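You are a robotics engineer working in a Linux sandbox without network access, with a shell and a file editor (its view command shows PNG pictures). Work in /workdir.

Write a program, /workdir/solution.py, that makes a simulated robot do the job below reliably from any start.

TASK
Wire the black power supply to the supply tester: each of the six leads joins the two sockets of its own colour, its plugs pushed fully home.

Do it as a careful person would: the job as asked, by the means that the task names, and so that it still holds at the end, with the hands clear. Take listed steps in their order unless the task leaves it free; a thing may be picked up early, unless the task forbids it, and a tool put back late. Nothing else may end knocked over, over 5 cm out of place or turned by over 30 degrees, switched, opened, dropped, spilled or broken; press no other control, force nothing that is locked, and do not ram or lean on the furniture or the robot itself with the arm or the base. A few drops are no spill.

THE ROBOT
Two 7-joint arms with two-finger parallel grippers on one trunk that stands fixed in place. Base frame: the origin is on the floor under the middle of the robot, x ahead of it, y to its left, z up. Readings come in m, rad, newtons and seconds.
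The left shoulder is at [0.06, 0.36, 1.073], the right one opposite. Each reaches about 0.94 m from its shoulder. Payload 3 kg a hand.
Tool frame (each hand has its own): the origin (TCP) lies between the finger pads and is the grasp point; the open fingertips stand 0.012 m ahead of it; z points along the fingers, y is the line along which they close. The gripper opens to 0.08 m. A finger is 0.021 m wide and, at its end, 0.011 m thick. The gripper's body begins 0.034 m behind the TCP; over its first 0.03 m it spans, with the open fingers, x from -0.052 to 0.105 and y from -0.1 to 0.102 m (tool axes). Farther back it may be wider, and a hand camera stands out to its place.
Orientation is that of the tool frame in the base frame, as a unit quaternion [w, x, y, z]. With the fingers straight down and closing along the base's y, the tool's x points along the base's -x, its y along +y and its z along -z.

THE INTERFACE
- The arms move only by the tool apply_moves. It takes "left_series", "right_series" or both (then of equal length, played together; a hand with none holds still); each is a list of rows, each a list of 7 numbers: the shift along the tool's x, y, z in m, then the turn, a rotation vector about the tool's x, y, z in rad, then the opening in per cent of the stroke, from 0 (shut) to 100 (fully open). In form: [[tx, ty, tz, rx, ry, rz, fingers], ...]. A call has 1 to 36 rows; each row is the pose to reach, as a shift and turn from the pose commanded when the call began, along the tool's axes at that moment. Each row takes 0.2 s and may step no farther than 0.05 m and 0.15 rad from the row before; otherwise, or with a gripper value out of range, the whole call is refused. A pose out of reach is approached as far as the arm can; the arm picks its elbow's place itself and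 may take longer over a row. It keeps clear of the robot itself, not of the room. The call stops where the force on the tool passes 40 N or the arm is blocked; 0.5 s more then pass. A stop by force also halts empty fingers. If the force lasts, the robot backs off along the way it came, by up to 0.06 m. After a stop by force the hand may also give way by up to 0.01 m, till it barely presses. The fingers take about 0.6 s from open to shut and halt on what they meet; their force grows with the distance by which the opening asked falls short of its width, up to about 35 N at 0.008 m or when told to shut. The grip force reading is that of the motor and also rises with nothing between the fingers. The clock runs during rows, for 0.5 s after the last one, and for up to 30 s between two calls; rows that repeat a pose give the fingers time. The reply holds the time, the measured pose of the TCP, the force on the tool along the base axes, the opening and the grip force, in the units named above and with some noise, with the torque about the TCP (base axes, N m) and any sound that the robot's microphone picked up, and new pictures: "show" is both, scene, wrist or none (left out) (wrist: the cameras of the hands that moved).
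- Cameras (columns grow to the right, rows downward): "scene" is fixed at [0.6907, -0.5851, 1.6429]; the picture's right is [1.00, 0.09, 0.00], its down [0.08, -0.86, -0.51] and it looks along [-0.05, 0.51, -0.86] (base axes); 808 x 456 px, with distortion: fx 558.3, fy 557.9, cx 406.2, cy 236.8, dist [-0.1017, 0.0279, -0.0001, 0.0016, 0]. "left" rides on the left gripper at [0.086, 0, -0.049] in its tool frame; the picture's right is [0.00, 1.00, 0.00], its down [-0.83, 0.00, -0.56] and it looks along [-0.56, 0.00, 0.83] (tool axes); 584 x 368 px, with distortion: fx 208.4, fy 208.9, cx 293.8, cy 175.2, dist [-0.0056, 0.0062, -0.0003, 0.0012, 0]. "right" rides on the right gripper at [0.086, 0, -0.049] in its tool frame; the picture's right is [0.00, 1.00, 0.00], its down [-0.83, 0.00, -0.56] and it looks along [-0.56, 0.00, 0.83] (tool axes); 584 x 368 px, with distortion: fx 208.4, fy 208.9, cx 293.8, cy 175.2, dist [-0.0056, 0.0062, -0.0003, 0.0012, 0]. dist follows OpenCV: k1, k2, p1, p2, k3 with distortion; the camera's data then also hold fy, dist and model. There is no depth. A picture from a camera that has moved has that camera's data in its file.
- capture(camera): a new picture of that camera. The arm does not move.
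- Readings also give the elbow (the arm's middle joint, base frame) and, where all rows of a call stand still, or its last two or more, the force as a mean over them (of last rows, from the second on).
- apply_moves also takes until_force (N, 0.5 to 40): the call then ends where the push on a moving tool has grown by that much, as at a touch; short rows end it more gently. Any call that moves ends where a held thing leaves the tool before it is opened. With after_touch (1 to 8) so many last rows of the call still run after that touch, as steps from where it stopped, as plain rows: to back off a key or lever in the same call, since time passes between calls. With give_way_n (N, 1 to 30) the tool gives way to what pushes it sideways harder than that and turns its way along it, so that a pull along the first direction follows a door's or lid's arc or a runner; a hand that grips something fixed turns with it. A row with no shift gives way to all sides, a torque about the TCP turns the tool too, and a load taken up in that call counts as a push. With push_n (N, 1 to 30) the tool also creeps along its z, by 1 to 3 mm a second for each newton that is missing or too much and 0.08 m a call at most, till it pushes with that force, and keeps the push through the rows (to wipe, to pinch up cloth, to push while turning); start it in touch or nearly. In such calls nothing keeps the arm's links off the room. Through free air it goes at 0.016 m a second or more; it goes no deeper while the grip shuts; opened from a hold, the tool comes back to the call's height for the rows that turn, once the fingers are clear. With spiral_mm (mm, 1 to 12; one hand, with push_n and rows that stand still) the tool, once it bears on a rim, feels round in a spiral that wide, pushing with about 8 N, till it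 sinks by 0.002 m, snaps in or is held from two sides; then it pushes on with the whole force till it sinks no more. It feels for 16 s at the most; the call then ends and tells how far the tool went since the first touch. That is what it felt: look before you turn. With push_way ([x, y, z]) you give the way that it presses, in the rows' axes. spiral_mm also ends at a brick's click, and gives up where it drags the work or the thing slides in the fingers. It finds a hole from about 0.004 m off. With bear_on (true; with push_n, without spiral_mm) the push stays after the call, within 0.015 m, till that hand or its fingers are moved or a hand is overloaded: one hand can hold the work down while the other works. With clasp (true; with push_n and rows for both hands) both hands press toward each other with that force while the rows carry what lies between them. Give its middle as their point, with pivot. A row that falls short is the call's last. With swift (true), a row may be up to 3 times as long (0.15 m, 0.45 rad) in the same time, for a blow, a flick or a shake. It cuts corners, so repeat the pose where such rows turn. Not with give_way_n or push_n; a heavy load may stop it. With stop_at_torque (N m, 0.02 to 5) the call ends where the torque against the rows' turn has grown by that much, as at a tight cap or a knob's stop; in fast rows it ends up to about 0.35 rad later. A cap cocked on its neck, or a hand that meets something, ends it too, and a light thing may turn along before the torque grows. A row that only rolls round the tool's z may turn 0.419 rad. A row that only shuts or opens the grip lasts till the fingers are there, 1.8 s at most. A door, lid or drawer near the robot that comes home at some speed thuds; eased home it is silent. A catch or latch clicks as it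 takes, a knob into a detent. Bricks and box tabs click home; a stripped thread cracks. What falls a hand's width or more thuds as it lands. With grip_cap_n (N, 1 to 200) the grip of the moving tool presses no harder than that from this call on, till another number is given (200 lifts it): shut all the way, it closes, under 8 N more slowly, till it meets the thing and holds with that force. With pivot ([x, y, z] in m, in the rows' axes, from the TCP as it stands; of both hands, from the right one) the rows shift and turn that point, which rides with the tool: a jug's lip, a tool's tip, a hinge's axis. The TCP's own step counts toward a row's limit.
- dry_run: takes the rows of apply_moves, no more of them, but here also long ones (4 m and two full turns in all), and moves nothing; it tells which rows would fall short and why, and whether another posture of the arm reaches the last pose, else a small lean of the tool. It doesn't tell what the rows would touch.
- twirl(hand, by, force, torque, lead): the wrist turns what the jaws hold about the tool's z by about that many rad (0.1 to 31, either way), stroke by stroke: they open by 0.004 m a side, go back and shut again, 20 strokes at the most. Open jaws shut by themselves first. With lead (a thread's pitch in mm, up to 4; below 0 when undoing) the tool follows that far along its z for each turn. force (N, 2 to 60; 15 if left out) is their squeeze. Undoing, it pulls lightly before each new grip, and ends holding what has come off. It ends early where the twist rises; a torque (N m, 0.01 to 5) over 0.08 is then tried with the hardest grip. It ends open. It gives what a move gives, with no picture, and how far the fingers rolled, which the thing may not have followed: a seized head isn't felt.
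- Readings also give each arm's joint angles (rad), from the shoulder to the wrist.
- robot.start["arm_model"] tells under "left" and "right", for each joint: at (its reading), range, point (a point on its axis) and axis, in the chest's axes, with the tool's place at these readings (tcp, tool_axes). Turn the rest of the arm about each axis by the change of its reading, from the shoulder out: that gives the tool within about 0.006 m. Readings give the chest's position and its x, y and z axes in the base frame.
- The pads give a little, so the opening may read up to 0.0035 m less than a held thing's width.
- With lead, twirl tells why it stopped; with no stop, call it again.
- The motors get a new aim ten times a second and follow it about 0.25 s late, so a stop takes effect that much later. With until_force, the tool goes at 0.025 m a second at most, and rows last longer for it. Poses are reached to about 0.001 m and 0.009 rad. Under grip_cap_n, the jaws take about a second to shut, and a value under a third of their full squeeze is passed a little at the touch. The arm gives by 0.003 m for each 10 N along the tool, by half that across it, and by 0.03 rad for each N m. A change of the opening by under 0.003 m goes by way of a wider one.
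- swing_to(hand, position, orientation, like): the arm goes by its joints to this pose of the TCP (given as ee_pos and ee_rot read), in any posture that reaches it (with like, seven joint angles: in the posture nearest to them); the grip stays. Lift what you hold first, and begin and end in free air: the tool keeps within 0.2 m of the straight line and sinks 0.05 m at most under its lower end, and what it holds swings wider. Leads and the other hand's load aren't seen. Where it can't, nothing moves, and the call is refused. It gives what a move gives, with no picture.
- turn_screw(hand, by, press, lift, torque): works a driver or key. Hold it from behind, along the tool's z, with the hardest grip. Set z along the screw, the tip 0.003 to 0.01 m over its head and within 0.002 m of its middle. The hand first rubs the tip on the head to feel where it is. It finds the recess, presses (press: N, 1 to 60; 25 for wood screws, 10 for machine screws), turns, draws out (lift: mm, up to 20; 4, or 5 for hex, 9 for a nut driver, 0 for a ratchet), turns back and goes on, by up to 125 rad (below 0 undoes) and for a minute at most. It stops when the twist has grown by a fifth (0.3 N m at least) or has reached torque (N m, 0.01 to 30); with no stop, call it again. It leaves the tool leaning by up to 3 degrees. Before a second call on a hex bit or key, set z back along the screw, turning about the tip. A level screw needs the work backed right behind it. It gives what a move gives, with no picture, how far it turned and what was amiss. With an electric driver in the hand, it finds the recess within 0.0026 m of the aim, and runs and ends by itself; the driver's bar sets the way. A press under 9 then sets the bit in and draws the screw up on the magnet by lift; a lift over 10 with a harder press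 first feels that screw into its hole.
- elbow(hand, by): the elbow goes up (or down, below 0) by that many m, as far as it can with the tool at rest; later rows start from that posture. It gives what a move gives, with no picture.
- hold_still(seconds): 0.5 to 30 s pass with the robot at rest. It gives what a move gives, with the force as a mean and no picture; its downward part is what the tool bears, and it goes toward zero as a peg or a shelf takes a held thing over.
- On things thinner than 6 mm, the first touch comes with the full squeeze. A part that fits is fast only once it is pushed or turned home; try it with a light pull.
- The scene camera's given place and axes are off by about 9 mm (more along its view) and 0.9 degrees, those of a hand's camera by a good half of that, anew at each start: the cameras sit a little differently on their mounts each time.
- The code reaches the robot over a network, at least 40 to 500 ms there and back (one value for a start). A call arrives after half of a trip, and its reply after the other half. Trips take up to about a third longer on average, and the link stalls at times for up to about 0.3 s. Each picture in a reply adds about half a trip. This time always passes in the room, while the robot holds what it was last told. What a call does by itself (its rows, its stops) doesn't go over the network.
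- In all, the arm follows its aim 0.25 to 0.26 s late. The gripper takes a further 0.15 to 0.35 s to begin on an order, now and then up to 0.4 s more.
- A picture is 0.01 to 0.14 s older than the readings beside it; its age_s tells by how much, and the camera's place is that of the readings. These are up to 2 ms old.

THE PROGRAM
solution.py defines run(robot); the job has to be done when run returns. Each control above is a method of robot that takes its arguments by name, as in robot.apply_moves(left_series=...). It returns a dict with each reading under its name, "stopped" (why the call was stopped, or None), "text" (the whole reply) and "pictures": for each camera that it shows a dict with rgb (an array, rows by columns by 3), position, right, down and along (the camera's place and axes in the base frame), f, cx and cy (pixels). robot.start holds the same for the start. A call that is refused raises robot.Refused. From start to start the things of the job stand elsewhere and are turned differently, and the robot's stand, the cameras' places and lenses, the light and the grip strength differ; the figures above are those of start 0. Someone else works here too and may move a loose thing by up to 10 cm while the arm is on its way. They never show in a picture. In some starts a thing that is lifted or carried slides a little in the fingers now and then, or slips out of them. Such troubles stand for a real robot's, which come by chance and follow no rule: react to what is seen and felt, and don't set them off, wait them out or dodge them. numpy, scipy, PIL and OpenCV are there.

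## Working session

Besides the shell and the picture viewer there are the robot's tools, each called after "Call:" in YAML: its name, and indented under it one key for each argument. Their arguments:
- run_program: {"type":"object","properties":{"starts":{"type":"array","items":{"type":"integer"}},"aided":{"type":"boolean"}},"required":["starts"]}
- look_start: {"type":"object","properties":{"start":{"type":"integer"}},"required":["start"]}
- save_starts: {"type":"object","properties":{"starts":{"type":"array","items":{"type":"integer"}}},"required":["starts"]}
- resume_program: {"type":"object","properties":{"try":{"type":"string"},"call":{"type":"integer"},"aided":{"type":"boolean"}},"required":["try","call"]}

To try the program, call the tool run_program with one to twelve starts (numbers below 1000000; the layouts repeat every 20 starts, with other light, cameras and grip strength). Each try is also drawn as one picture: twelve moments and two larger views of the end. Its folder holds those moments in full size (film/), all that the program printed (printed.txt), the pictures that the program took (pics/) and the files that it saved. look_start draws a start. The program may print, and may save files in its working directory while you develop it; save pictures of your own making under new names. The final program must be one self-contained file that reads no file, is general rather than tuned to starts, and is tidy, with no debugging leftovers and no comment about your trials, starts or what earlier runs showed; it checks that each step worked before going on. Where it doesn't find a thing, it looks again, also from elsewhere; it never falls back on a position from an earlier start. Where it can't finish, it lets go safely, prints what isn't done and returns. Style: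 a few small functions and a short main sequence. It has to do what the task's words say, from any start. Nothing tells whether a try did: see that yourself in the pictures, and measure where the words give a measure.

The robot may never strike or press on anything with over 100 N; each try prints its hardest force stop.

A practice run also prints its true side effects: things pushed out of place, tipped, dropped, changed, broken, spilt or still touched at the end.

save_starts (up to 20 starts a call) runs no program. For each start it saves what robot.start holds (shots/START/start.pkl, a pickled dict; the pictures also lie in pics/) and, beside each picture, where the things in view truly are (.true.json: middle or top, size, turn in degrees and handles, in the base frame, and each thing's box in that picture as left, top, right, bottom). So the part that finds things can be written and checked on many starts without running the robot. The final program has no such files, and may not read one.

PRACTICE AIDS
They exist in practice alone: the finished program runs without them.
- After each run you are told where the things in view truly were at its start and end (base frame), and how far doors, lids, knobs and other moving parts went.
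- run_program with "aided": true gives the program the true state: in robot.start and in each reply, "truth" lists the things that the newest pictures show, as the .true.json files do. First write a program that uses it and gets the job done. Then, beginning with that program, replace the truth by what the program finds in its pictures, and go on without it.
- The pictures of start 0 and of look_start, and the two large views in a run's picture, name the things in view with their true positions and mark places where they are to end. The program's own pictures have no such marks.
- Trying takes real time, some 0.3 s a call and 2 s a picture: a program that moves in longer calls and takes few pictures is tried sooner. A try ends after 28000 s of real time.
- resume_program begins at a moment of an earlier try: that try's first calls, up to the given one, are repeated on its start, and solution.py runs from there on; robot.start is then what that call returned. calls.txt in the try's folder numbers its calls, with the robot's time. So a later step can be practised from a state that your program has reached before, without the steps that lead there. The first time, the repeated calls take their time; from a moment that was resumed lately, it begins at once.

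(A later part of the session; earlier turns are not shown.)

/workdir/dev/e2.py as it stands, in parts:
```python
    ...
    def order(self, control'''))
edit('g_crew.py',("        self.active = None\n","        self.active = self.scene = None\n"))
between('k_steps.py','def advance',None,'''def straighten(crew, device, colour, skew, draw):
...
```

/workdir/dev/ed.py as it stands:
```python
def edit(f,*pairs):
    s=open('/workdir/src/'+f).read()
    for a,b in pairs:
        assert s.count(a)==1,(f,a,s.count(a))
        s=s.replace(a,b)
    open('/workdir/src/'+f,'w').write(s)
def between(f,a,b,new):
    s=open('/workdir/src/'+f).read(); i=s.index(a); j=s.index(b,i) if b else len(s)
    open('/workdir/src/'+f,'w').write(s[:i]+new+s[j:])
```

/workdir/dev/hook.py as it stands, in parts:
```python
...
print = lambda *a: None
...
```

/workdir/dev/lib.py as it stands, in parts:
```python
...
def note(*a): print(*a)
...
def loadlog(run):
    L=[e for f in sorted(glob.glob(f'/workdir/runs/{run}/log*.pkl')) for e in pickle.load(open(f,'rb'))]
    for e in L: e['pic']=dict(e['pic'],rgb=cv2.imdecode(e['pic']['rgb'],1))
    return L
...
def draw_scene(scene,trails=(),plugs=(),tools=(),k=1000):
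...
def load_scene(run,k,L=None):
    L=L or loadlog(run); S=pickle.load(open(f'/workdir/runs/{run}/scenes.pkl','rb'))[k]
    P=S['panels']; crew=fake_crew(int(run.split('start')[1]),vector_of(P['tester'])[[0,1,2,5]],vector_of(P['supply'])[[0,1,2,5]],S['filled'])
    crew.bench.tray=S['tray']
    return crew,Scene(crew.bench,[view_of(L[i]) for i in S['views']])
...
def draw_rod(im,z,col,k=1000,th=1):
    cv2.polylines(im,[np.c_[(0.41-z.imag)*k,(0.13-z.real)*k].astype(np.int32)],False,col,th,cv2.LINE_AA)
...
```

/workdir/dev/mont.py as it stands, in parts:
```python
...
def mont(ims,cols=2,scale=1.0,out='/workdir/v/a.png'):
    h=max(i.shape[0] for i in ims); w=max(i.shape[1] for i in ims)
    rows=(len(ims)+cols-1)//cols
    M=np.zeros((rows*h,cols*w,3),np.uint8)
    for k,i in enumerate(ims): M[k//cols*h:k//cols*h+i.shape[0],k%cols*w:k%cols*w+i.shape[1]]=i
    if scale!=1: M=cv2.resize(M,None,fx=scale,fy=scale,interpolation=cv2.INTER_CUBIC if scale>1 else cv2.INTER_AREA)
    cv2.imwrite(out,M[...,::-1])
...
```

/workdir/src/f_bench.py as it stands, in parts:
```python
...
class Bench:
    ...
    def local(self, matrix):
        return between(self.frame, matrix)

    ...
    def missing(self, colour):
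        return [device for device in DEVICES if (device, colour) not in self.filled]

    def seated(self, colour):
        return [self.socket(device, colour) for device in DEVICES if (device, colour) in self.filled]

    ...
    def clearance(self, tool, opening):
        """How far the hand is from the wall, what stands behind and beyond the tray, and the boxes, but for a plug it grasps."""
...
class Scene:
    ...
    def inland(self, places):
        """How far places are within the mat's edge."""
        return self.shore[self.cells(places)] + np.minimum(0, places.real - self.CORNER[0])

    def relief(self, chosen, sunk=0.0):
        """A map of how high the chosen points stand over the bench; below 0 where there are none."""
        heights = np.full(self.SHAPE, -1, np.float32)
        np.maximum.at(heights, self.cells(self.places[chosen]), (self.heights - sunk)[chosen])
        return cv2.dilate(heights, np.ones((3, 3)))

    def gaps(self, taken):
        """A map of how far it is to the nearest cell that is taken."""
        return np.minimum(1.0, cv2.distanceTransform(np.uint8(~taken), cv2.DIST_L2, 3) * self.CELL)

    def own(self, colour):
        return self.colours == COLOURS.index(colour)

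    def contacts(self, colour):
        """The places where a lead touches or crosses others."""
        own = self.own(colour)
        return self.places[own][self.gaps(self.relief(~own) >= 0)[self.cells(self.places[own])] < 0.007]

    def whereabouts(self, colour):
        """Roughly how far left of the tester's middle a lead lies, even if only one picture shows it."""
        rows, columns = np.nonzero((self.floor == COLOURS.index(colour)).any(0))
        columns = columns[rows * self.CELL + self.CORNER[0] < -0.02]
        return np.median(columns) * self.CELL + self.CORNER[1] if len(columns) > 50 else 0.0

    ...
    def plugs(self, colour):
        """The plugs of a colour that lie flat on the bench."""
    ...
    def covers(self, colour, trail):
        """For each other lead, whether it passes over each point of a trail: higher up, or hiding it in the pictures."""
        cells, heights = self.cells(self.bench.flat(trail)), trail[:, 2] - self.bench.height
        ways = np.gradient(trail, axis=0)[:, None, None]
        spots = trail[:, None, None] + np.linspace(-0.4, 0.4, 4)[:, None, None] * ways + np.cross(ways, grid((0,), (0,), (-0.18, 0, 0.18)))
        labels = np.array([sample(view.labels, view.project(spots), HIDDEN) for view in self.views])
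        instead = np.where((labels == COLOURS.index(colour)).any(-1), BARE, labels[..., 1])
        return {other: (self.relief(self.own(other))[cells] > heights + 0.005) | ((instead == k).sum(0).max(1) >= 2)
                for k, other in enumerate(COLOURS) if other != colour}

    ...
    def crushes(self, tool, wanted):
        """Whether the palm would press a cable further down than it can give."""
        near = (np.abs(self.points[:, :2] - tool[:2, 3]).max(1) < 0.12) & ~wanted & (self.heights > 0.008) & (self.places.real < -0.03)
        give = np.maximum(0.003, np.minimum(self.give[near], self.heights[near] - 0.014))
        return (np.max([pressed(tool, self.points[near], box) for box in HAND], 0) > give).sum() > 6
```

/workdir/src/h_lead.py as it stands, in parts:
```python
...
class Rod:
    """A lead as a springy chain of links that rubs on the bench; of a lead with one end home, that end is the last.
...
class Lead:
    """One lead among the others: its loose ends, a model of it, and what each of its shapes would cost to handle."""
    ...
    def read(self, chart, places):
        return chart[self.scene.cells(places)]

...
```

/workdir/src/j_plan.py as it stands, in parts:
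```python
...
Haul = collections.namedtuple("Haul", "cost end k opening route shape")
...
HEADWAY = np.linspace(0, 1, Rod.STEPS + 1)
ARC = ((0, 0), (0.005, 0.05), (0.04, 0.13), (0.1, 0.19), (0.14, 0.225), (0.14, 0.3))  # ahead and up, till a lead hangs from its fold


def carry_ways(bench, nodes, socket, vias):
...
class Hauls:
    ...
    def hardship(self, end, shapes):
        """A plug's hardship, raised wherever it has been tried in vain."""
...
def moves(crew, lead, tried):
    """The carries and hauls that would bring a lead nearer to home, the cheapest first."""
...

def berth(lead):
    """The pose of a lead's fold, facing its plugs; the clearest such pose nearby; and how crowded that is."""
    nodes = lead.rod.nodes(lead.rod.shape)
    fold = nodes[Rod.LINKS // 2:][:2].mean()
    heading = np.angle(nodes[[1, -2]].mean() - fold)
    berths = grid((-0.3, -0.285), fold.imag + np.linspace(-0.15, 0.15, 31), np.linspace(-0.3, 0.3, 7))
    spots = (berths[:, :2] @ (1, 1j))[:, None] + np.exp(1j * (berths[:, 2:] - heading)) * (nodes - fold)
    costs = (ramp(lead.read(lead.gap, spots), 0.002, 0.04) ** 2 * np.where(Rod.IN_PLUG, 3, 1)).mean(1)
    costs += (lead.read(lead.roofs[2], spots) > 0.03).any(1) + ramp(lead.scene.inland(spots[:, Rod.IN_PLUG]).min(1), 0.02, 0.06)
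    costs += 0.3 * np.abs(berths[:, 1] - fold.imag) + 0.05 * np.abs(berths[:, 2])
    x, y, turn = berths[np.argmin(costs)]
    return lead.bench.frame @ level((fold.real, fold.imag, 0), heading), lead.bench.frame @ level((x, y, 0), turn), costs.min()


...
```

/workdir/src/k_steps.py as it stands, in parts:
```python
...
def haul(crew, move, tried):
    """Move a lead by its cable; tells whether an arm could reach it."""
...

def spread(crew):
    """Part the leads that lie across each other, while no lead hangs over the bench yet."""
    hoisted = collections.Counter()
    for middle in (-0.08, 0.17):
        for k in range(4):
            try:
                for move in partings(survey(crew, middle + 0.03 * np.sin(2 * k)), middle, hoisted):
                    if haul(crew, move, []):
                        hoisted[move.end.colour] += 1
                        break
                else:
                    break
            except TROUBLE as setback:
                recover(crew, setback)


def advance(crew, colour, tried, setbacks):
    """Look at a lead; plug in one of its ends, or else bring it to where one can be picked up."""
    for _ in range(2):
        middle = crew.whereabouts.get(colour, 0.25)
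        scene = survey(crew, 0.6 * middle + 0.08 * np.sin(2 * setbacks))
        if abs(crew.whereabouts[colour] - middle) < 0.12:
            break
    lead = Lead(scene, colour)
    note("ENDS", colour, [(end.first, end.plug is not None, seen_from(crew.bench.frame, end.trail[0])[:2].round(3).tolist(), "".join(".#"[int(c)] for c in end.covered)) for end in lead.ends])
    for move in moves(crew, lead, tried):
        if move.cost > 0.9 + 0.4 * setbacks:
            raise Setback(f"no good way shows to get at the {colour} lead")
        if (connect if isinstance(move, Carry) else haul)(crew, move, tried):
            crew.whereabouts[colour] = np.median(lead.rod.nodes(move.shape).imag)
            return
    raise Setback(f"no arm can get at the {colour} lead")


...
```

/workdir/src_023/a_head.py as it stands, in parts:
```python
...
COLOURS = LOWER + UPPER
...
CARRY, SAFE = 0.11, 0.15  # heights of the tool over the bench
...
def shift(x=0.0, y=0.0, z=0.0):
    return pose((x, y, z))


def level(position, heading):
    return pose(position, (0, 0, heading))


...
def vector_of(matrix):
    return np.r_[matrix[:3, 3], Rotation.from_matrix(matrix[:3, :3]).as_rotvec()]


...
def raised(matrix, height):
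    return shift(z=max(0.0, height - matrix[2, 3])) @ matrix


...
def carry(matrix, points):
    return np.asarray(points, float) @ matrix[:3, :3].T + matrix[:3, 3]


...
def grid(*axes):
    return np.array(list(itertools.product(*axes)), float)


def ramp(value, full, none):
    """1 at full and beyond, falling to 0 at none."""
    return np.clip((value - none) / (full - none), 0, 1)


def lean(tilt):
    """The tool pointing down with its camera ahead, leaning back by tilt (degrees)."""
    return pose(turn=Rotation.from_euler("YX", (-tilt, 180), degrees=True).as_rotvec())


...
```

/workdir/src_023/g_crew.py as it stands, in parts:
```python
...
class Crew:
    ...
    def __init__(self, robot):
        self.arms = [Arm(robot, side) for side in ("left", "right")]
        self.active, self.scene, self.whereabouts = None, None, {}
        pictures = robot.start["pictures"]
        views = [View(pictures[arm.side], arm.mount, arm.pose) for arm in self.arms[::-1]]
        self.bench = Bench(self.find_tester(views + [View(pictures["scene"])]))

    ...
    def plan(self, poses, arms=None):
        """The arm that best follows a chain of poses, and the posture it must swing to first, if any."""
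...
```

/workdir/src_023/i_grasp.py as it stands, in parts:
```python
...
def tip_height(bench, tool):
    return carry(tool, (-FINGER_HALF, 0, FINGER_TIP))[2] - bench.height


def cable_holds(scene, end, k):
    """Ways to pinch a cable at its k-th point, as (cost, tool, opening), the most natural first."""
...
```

View /workdir/v/b.png

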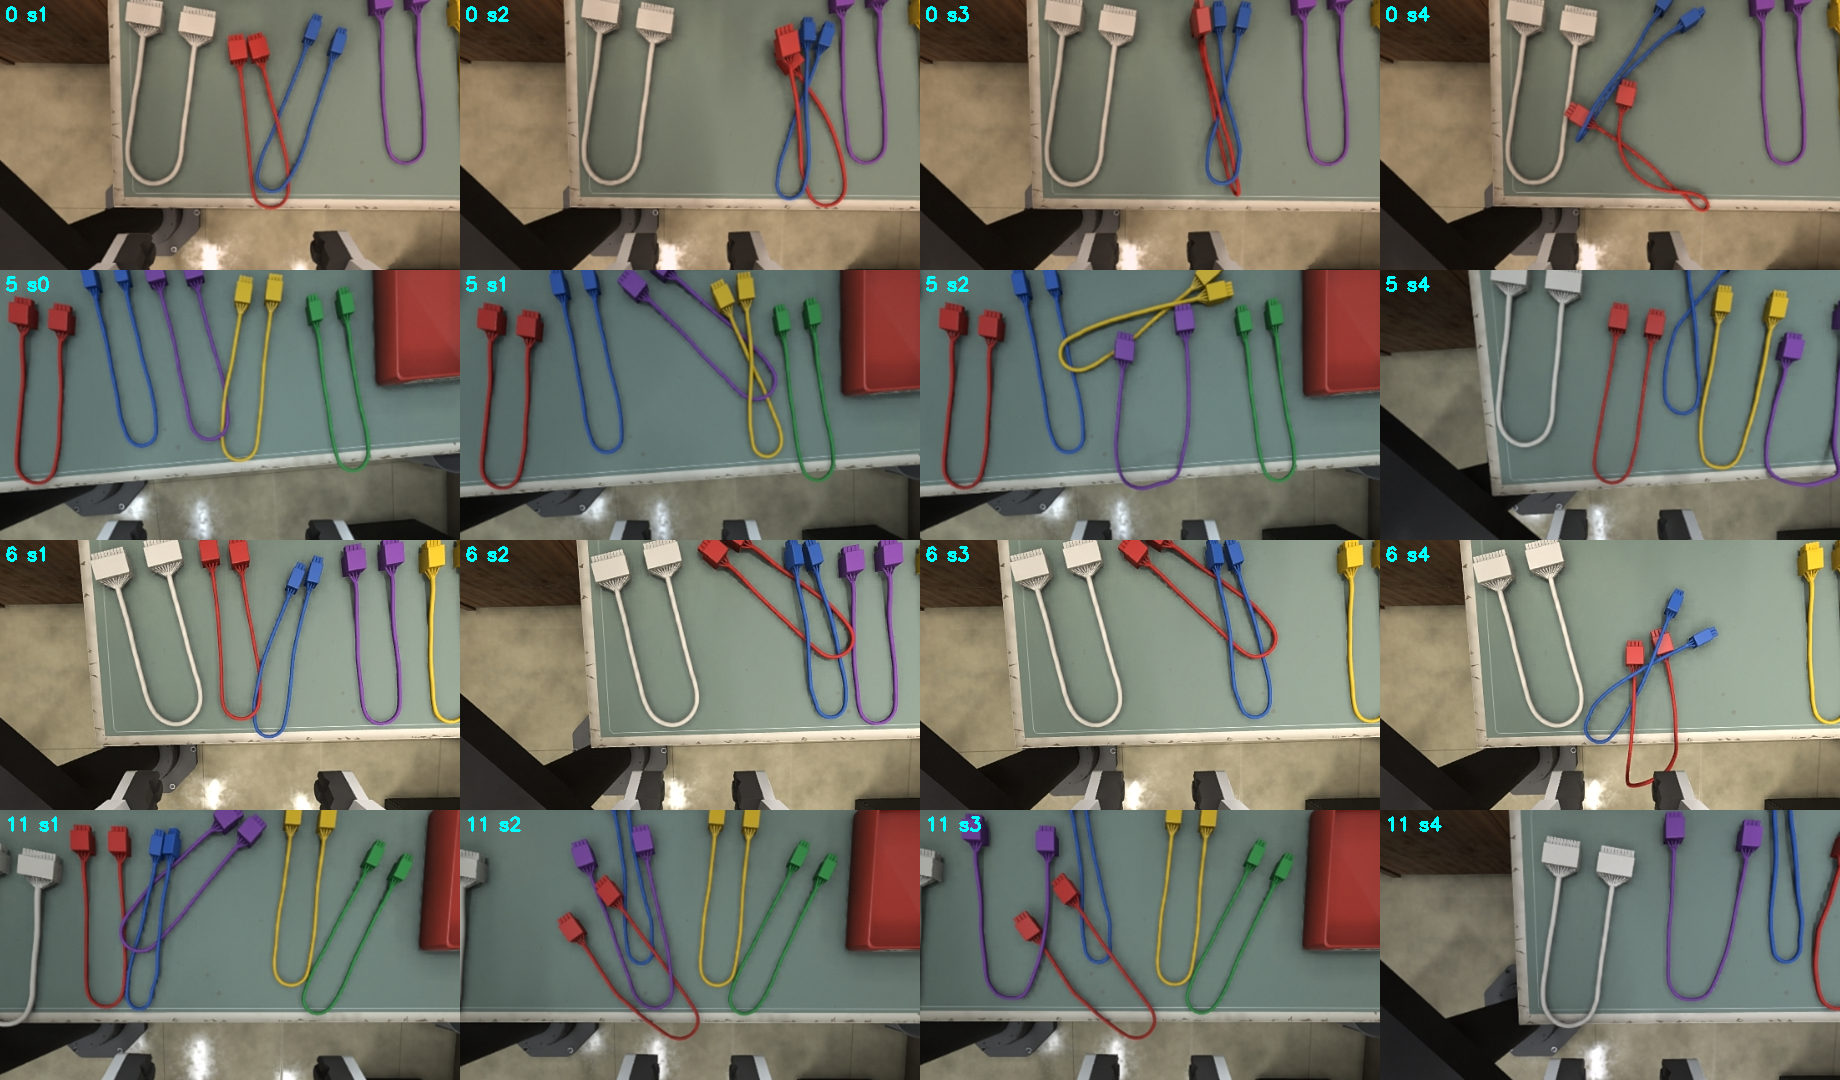

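View /workdir/v/a.png

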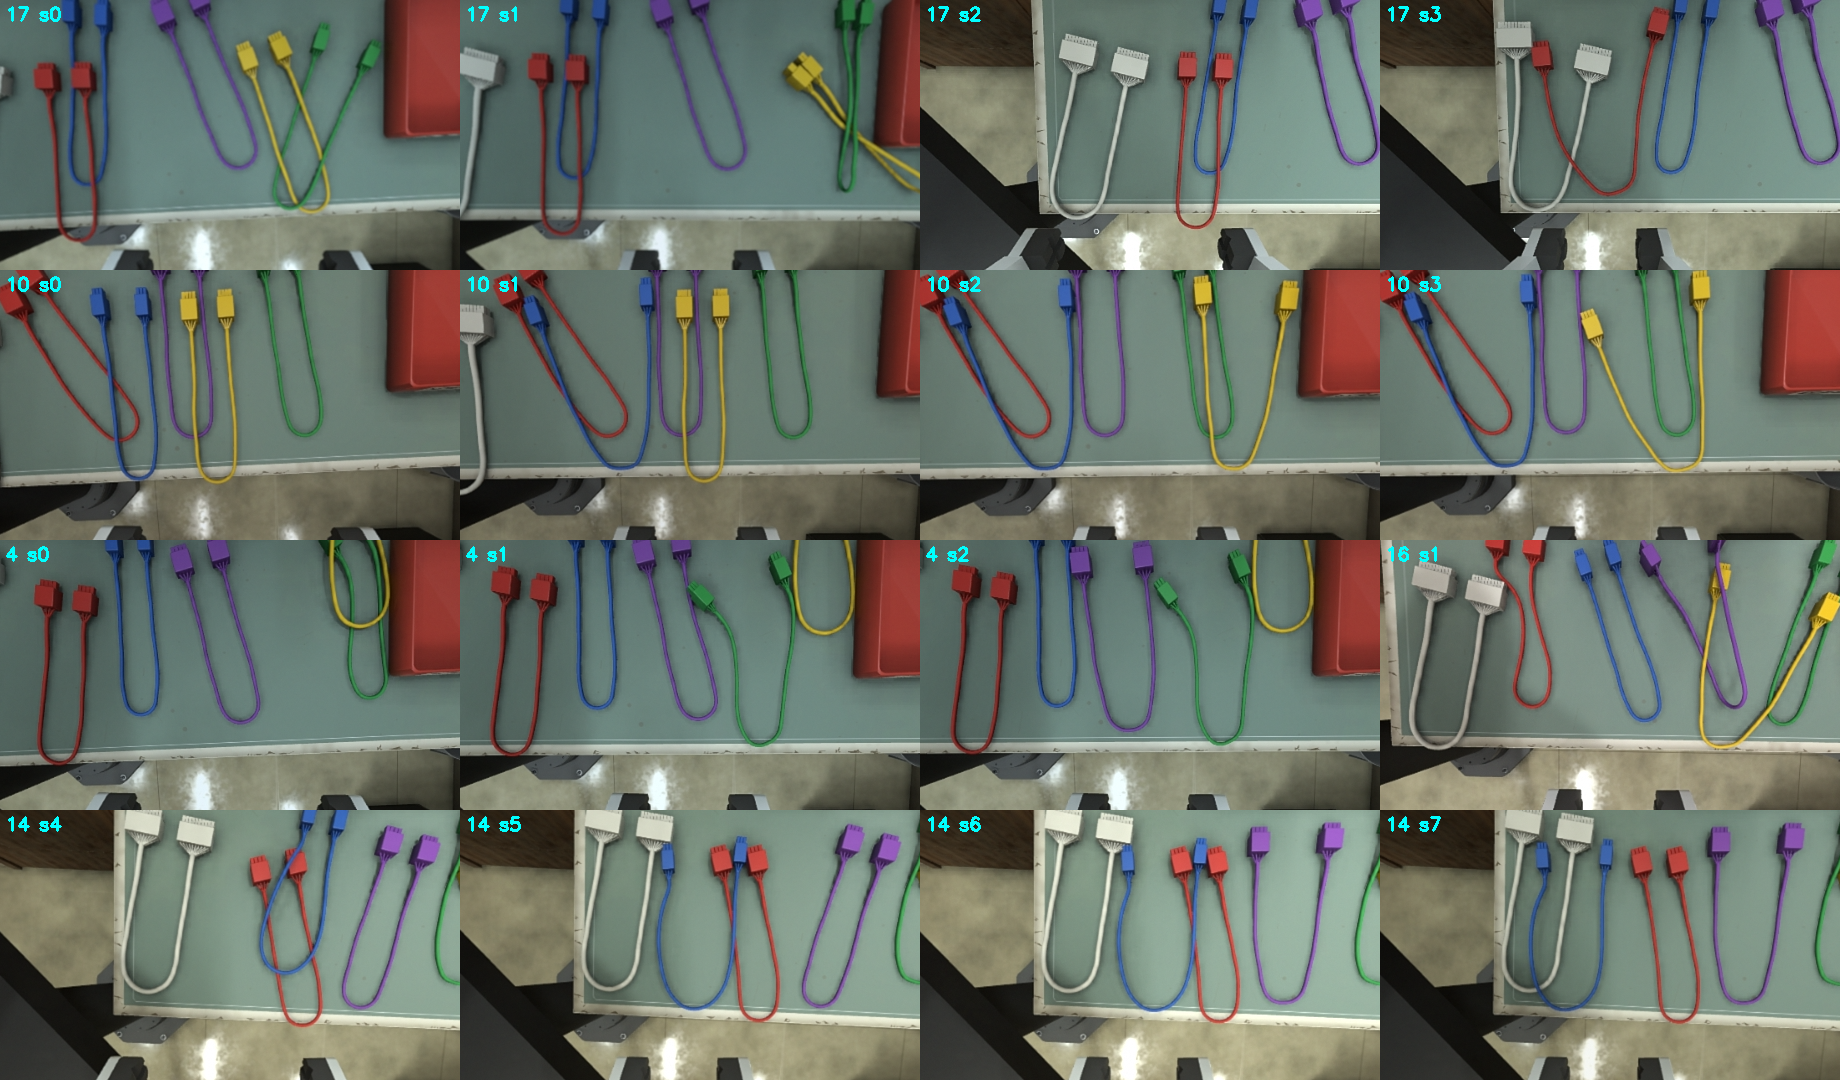

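```bash
cd /workdir/dev; cat > /tmp/e1.py <<'E'
from ed import *
import re
s=open('/workdir/src/j_plan.py').read()
i=s.index('\n\ndef berth(lead):')
s=s[:i]+'''
def berths(lead, avoided):
    """Where a lead that hangs from its fold is best laid down, as costs and poses of the fold facing the plugs."""
    headings = np.r_[0, np.cumsum(0.9 * Rod.KINK)] * lead.rod.sense
    shape = np.r_[0, 0, headings - headings[-1] / 2 + lead.rod.sense * 1.5 * np.pi]
    rows = grid(np.linspace(-0.3, -0.16, 8), np.linspace(-0.25, 0.37, 32), np.linspace(-1.8, 1.8, 19))
    noses = rows[:, :2] @ (1, 1j) - np.exp(1j * rows[:, 2]) * lead.rod.nodes(shape)[Rod.LINKS // 2:][:2].mean()
    shapes = np.c_[noses.real, noses.imag, shape[2:] + rows[:, 2:]]
    nodes = lead.rod.nodes(shapes)
    costs = sum(lead.hardship(end, shapes) for end in lead.ends) / 2 + 0.3 * ramp(lead.read(lead.gap, nodes), 0.002, 0.03).mean(1)
    costs += 0.3 * ramp(lead.read(avoided, nodes).min(1), 0.005, 0.04) + 0.5 * ramp(lead.scene.inland(nodes).min(1), -0.02, 0.01)
    costs += ramp(lead.scene.inland(nodes[:, Rod.IN_PLUG]).min(1), 0.03, 0.07) + (lead.read(lead.roofs[2], nodes) > 0.03).any(1)
    return [(costs[n], lead.bench.frame @ level((*rows[n, :2], 0), rows[n, 2])) for n in np.argsort(costs)[:120:6]]


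def hoists(lead):
    """Hauls that lift a lead by the tip of its fold right off the others and lay it down flat and clear of them."""
    scene, bench, nodes = lead.scene, lead.bench, lead.rod.nodes(lead.rod.shape)
    sooner = [k for k, colour in enumerate(COLOURS[:COLOURS.index(lead.colour)]) if bench.missing(colour)]
    goals = berths(lead, scene.gaps(scene.relief(np.isin(scene.colours, sooner)) >= 0))
    tip, shoulders = nodes[[15, 16]].mean(), nodes[[10, 21]].mean()
    start = bench.frame @ level((tip.real, tip.imag, 0), np.angle(shoulders - tip))
    for end, k in itertools.product(lead.ends, (31, 30, 29)):
        for (cost, tool, opening), (crowding, goal) in itertools.product(itertools.islice(cable_holds(scene, end, k), 3), goals):
            route = [base @ shift(ahead, 0, up) @ between(start, tool) for base, arc in ((start, ARC), (goal, ARC[::-1])) for ahead, up in arc]
            route[-1] = shift(z=0.003 - tip_height(bench, route[-1])) @ route[-1]
            if all(bench.clearance(point, 0.035) > 0.004 for point in route) and not scene.crushes(route[-1], scene.own(lead.colour)):
                yield Haul(cost + crowding + 0.02 * (31 - k), end, k, opening, route, None)


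def clearings(lead, hoisted, tried):
    """Hoists that take loose leads off a lead, or lay it out afresh when hauls do not help; the cheapest first.

    Two loose leads that are hooked into each other only come apart once a socket holds one of them.
    """
    scene, loose = lead.scene, [colour for colour in COLOURS if not lead.bench.seated(colour) and hoisted[colour] < 3]
    over = [Lead(scene, colour) for colour in loose if colour in lead.covering and scene.own(colour).sum() > 300]
    chosen = [other for other in over if lead.colour not in other.covering or len(lead.ends) == 1]
    if lead.colour in loose and not lead.covering and len(tried) > 3 + 3 * hoisted[lead.colour]:
        chosen.append(lead)
    note("COVERED", lead.colour, lead.covering, [(other.colour, other.covering) for other in over], [other.colour for other in chosen])
    return sorted((move for other in chosen for move in hoists(other) if move.cost < 0.8), key=lambda move: move.cost)[:60:3]
'''
open('/workdir/src/j_plan.py','w').write(s)
s=open('/workdir/src/k_steps.py').read()
i=s.index('def spread(crew):'); j=s.index('def advance(')
s=s[:i]+s[j:]
s=s.replace("    spread(crew)\n","")
s=s.replace("""    for move in moves(crew, lead, tried):
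""","""    for move in clearings(lead, crew.hoisted, tried):
        if haul(crew, move, []):
            crew.hoisted[move.end.colour] += 1
            return
    for move in moves(crew, lead, tried):
""")
open('/workdir/src/k_steps.py','w').write(s)
edit('g_crew.py',("self.active, self.scene, self.whereabouts = None, None, {}","self.active, self.scene, self.whereabouts, self.hoisted = None, None, {}, collections.Counter()"))
s=open('/workdir/src/f_bench.py').read()
i=s.index('    def contacts('); j=s.index('    def whereabouts(')
open('/workdir/src/f_bench.py','w').write(s[:i]+s[j:])
E
PYTHONPATH=. python /tmp/e1.py; sed -n 60,90p lib.py; cat > t63.py <<'E'
from lib import *
import lib
lib.note=lambda *a: print('  ',*a) if a[0]=='COVERED' else None
ims=[]
for a in sys.argv[1:]:
    run,ks=a.split(':'); L=loadlog(run)
    for kc in ks.split(','):
        k=int(kc[:-1]); col=[c for c in COLOURS if c[0]==kc[-1]][0]
        crew,sc=load_scene(run,k,L); t=time.time(); lead=Lead(sc,col); print(run,kc,[''.join('.#'[int(c)] for c in e.covered) for e in lead.ends])
        opts=clearings(lead,collections.Counter(),[0]*(5 if col=='yellow' and k>20 else 0)); im=draw_scene(sc)
        for n,m in enumerate(opts):
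            P=crew.plan([raised(m.route[0],sc.bench.height+CARRY)]+m.route)
            if P:
                print('    ',n,len(opts),m.end.colour,m.k,round(m.cost,2),vector_of(sc.bench.local(m.route[0]@lean(0)))[[0,1,5]].round(3),vector_of(sc.bench.local(m.route[-1]@lean(0)))[[0,1,5]].round(3),P[0].side,round(time.time()-t,1))
                im=draw_scene(sc,tools=[(m.route[0],m.opening),(m.route[-1],.004)])
                o=Lead(sc,m.end.colour); z=o.rod.nodes(o.rod.shape); T=sc.bench.local(m.route[-1])@np.linalg.inv(sc.bench.local(m.route[0]))
                draw_rod(im,carry(T,np.c_[z.real,z.imag,0*z.real])[:,:2]@(1,1j),(0,255,255))
                break
        else: print('     none',len(opts),round(time.time()-t,1))
        cv2.putText(im,run[9:]+' '+kc,(5,20),0,0.7,(0,255,255),2); ims.append(im[:480])
mont(ims,3,0.75)
E
python t63.py 023_start64:5g,8g,10g 023_start66:2b,4b,9b 023_start76:11y,12y 023_start77:2b,6g,13g,24y
```

```text
    tools=[(move.route[0],move.opening),(move.route[-1],.004)] if isinstance(move,Haul) else []
    im=draw_scene(lead.scene,[],[(e.colour,e.plug) for e in lead.ends if e.plug is not None],tools)
    cont=cv2.findContours(np.uint8(lead.scene.shore>0),cv2.RETR_EXTERNAL,cv2.CHAIN_APPROX_SIMPLE)[0]
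    for c in cont: c=np.r_[c,c[:1]]; draw_rod(im,(c[:,0,1]+1j*c[:,0,0])*.002+complex(*Scene.CORNER),(70,110,90))
    draw_rod(im,rod.nodes(rod.shape),(0,255,255))
    if move is None: return im[90:480,:720]
    if isinstance(move,Haul):
        s=move.shape; draw_rod(im,b.flat([t[:3,3] for t in move.route]),(255,0,255))
    else:
        via=b.flat(move.detour[:3,3]); so=b.socket(move.device,lead.colour)
        S=foresee_carries(lead,move.end,so,np.tile(rod.shape,(3,1)),np.full(3,via))[1]; s=S[0]
        for x in S[1:]: draw_rod(im,rod.nodes(x),(255,150,150))
        draw_rod(im,np.r_[b.flat(move.end.plug[:3,3]),via,b.flat(carry(so,(-.1,0,0)))],(255,0,255))
    z=rod.nodes(s); draw_rod(im,z,(255,150,150),th=2); draw_rod(im,z[:3],(255,150,150),th=12); draw_rod(im,z[-3:],(150,150,255),th=12)
    im=im[90:480,:720].copy()
    cv2.putText(im,'%s %s %s %.3f'%(type(move).__name__,lead.colour,getattr(move,'device',''),move.cost),(330,20),0,0.55,(0,255,255),1)
    return im
023_start64 5g ['................###...............', '..#.#..........##.................']
   COVERED green {'yellow'} [('yellow', {'green'})] []
     none 0 8.2
023_start64 8g ['#.................................', '.....#............................']
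   COVERED green {'yellow'} [('yellow', set())] ['yellow']
     0 20 yellow 31 0.18 [-0.266 -0.093  0.952] [-0.28  -0.25   1.739] right 8.8
023_start64 10g ['....##............................................']
   COVERED green {'yellow'} [('yellow', set())] ['yellow']
     0 20 yellow 31 0.27 [-0.251 -0.056 -1.873] [-0.281 -0.194 -1.107] right 9.2
023_start66 2b ['..................................', '.......................#..........']
   COVERED blue {'red'} [('red', {'white', 'blue'})] []
     none 0 2.9
023_start66 4b ['###.......##......................................']
   COVERED blue {'white', 'purple', 'red'} [('purple', {'red'}), ('red', {'white'})] ['purple', 'red']
     0 20 purple 31 0.45 [-0.293 -0.031 -1.435] [-0.302  0.129 -2.147] right 22.4
023_start66 9b ['....##............................#...............']
   COVERED blue {'white', 'red'} [('red', {'white'})] ['red']
     0 20 red 31 0.51 [-0.327  0.144 -1.294] [-0.299  0.089 -1.248] left 11.7
023_start76 11y ['.................#................', '..................................']
   COVERED yellow {'purple'} [('purple', {'yellow', 'green'})] []
     none 0 3.9
023_start76 12y ['..........................##......................']
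   COVERED yellow {'purple'} [('purple', {'yellow', 'blue', 'green'})] ['purple']
     0 20 purple 31 0.5 [-0.279  0.034  1.447] [-0.301  0.335  0.458] left 18.3
023_start77 2b ['.............................#....', '.........###########.............#']
   COVERED blue {'white', 'red'} [('red', {'white'})] ['red']
     0 20 red 31 0.52 [-0.348  0.162  1.552] [-0.3    0.292  1.405] left 11.0
023_start77 6g ['...........##.........##..........', '..................................']
   COVERED green {'yellow'} [('yellow', {'green'})] []
     none 0 3.4
023_start77 13g ['........##..##....................................']
   COVERED green {'yellow'} [('yellow', {'green'})] ['yellow']
     1 20 yellow 30 0.39 [-0.254 -0.253 -0.539] [-0.227  0.032 -0.524] right 6.7
023_start77 24y ['#.................................', '..................................']
   COVERED yellow {'white'} [] []
     none 0 1.5
```

View /workdir/v/a.png

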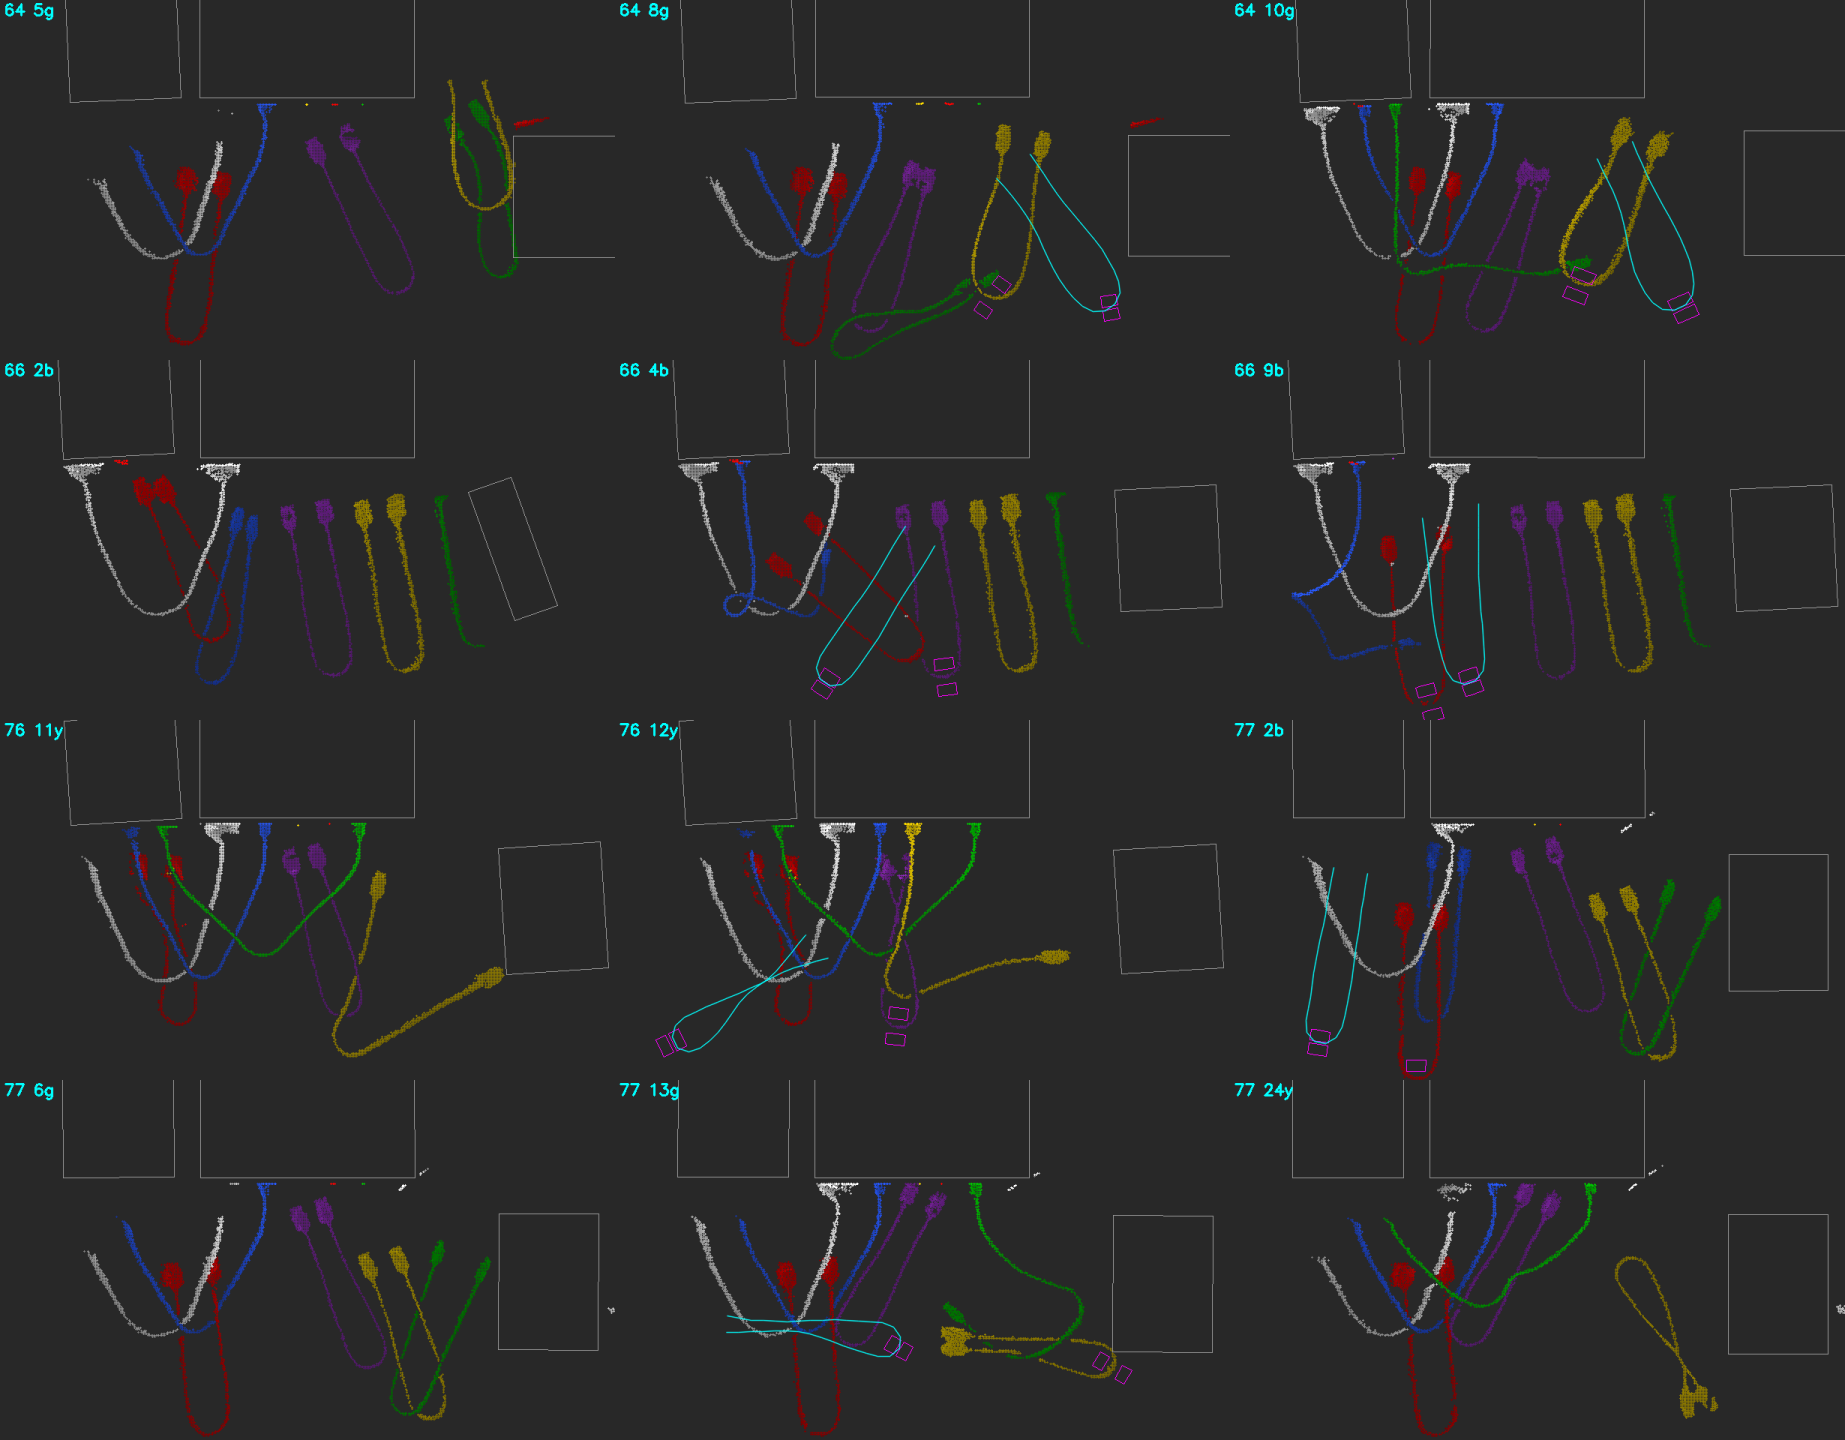

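```bash
cd /workdir/dev; cat > /tmp/e1.py <<'E'
from ed import *
edit('f_bench.py',("""        return {other: (self.relief(self.own(other))[cells] > heights + 0.005) | ((instead == k).sum(0).max(1) >= 2)
                for k, other in enumerate(COLOURS) if other != colour}""",
"""        reliefs = {k: self.relief(self.colours == k) for k, other in enumerate(COLOURS) if other != colour}
        return {COLOURS[k]: (relief[cells] > heights + 0.005) | ((instead == k).sum(0).max(1) >= 2) & (self.gaps(relief >= 0)[cells] < 0.02)
                for k, relief in reliefs.items()}"""))
edit('j_plan.py',
("""ARC = ((0, 0), (0.005, 0.05), (0.04, 0.13), (0.1, 0.19), (0.14, 0.225), (0.14, 0.3))  # ahead and up, till a lead hangs from its fold
""","""ARC = ((0, 0), (0.005, 0.05), (0.04, 0.13), (0.1, 0.19), (0.14, 0.225), (0.14, 0.3))  # ahead and up, till a lead hangs from its fold
BACK_ARC = ((0, 0), (0, 0.045), (-0.06, 0.1), (-0.05, 0.2), (0, 0.3))  # the same for a lead that has to come out from under a loop
"""),
("""    costs += 0.3 * ramp(lead.read(avoided, nodes).min(1), 0.005, 0.04) + 0.5""","""    costs += 0.15 * ramp(lead.read(lead.gap, nodes[:, Rod.IN_PLUG | np.roll(Rod.IN_PLUG, 4) | np.roll(Rod.IN_PLUG, -4)]).min(1), 0.004, 0.02)
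    costs += 0.45 * ramp(lead.read(avoided, nodes).min(1), 0.005, 0.04) + 0.5"""),
("""    for end, k in itertools.product(lead.ends, (31, 30, 29)):""","""    rise = ARC if all(bench.missing(colour) for colour in lead.covering) else BACK_ARC
    for end, k in itertools.product(lead.ends, (31, 30, 29)):"""),
("((start, ARC), (goal","((start, rise), (goal"),
("if lead.colour in loose and not lead.covering and len","if lead.colour in loose and not over and len"),
("if move.cost < 0.8)","if move.cost < 0.9)"))
E
PYTHONPATH=. python /tmp/e1.py; python t63.py 023_start64:8g 023_start66:4b,9b 023_start76:12y 023_start77:2b,13g,24y,28y,30y; cat > /workdir/solution.py <<'E'
import time
def run(robot):
    t=time.time()
    for k in range(3): robot.hold_still(seconds=8)
    print(round(t%10000),round(time.time()%10000))
E
```

```text
023_start64 8g ['#.................................', '.....#............................']
   COVERED green {'yellow'} [('yellow', set())] ['yellow']
     0 20 yellow 31 0.18 [-0.266 -0.093  0.952] [-0.28  -0.25   1.739] right 8.2
023_start66 4b ['###.......##......................................']
   COVERED blue {'white', 'red'} [('red', {'white'})] ['red']
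     0 9 red 31 0.6 [-0.261  0.004 -0.742] [-0.302  0.167 -1.717] right 8.9
023_start66 9b ['....##............................................']
   COVERED blue {'red'} [('red', {'white'})] ['red']
     0 18 red 31 0.75 [-0.327  0.144 -1.294] [-0.299  0.089 -1.248] left 8.0
023_start76 12y ['..........................##......................']
   COVERED yellow {'purple'} [('purple', {'green', 'yellow', 'blue'})] ['purple']
     0 20 purple 31 0.67 [-0.279  0.034  1.447] [-0.301  0.335  0.458] left 12.1
023_start77 2b ['.............................#....', '.........###########.............#']
   COVERED blue {'white', 'red'} [('red', {'white'})] ['red']
     0 14 red 31 0.68 [-0.348  0.162  1.552] [-0.3    0.292  1.405] left 7.4
023_start77 13g ['........##..##....................................']
   COVERED green {'yellow'} [('yellow', {'green'})] ['yellow']
     1 20 yellow 30 0.54 [-0.254 -0.253 -0.539] [-0.227  0.032 -0.524] right 5.2
023_start77 24y ['..................................', '..................................']
   COVERED yellow set() [] ['yellow']
     6 20 yellow 29 0.06 [-0.123 -0.104 -0.081] [-0.305 -0.001  1.656] right 8.6
023_start77 28y ['..................................', '..................................']
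   COVERED yellow set() [] ['yellow']
     0 20 yellow 31 0.04 [-0.273 -0.044  0.613] [-0.277  0.05   0.092] right 8.4
023_start77 30y ['..................................', '..................................']
   COVERED yellow set() [] ['yellow']
     0 20 yellow 31 0.02 [-0.32  -0.088  1.269] [-0.282 -0.006  0.669] right 8.9
```

Call:
run_program:
  starts: [0]
  aided: true

```text
start 0: the program ran to its end; ended at 27 s after 3 calls; force stops 0; side effects: none; picture: runs/025_start0/film.png
truly, at the start (base frame, m): white lead middle [0.411, 0.011, 0.744]; white plug middle [0.492, 0.112, 0.747], turned -54.0 degrees; white plug middle [0.533, 0.056, 0.747], turned -54.0 degrees; red lead middle [0.492, -0.114, 0.745]; red plug middle [0.549, -0.003, 0.747], turned -36.0 degrees; red plug middle [0.57, -0.021, 0.748], turned -29.0 degrees; blue lead middle [0.533, -0.125, 0.745]; blue plug middle [0.636, -0.053, 0.747], turned -64.0 degrees; blue plug middle [0.648, -0.089, 0.747], turned -61.0 degrees; purple lead middle [0.671, -0.201, 0.743]; purple plug middle [0.725, -0.088, 0.747], turned -36.0 degrees; purple plug middle [0.763, -0.116, 0.747], turned -36.0 degrees; yellow lead middle [0.739, -0.285, 0.743]; yellow plug middle [0.789, -0.171, 0.747], turned -34.0 degrees; yellow plug middle [0.826, -0.195, 0.747], turned -34.0 degrees; green lead middle [0.817, -0.351, 0.743]
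truly, at the end (base frame, m): white lead middle [0.411, 0.011, 0.744]; white plug middle [0.492, 0.112, 0.747], turned -54.0 degrees; white plug middle [0.533, 0.056, 0.747], turned -54.0 degrees; red lead middle [0.492, -0.114, 0.745]; red plug middle [0.549, -0.003, 0.747], turned -36.0 degrees; red plug middle [0.57, -0.021, 0.748], turned -29.0 degrees; blue lead middle [0.533, -0.125, 0.745]; blue plug middle [0.636, -0.053, 0.747], turned -64.0 degrees; blue plug middle [0.648, -0.089, 0.747], turned -61.0 degrees; purple lead middle [0.671, -0.201, 0.743]; purple plug middle [0.725, -0.088, 0.747], turned -36.0 degrees; purple plug middle [0.763, -0.116, 0.747], turned -36.0 degrees; yellow lead middle [0.739, -0.285, 0.743]; yellow plug middle [0.789, -0.171, 0.747], turned -34.0 degrees; yellow plug middle [0.826, -0.195, 0.747], turned -34.0 degrees; green lead middle [0.817, -0.351, 0.743]
6480 6500
```

Call:
run_program:
  starts: [1]
  aided: true

```text
start 1: the program ran to its end; ended at 26 s after 3 calls; force stops 0; side effects: none; picture: runs/026_start1/film.png
truly, at the start (base frame, m): white lead middle [0.429, 0.012, 0.744]; white plug middle [0.5, 0.12, 0.747], turned -49.0 degrees; white plug middle [0.546, 0.068, 0.747], turned -49.0 degrees; red lead middle [0.504, -0.134, 0.743]; red plug middle [0.546, -0.015, 0.747], turned -27.0 degrees; red plug middle [0.573, -0.035, 0.747], turned -25.0 degrees; blue lead middle [0.563, -0.181, 0.743]; blue plug middle [0.626, -0.075, 0.747], turned -40.0 degrees; blue plug middle [0.654, -0.097, 0.747], turned -40.0 degrees; purple lead middle [0.673, -0.2, 0.743]; purple plug middle [0.729, -0.088, 0.747], turned -37.0 degrees; purple plug middle [0.766, -0.117, 0.747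], turned -37.0 degrees; yellow lead middle [0.712, -0.262, 0.743]; yellow plug middle [0.789, -0.164, 0.747], turned -48.0 degrees; yellow plug middle [0.818, -0.197, 0.747], turned -48.0 degrees; green lead middle [0.851, -0.319, 0.743]
truly, at the end (base frame, m): white lead middle [0.429, 0.012, 0.744]; white plug middle [0.5, 0.12, 0.747], turned -49.0 degrees; white plug middle [0.546, 0.068, 0.747], turned -49.0 degrees; red lead middle [0.504, -0.134, 0.743]; red plug middle [0.546, -0.015, 0.747], turned -27.0 degrees; red plug middle [0.573, -0.035, 0.747], turned -25.0 degrees; blue lead middle [0.563, -0.181, 0.743]; blue plug middle [0.626, -0.075, 0.747], turned -40.0 degrees; blue plug middle [0.654, -0.097, 0.747], turned -40.0 degrees; purple lead middle [0.673, -0.2, 0.743]; purple plug middle [0.729, -0.088, 0.747], turned -37.0 degrees; purple plug middle [0.766, -0.117, 0.747], turned -37.0 degrees; yellow lead middle [0.712, -0.262, 0.743]; yellow plug middle [0.789, -0.164, 0.747], turned -48.0 degrees; yellow plug middle [0.818, -0.197, 0.747], turned -48.0 degrees; green lead middle [0.851, -0.319, 0.743]
6547 6567
```

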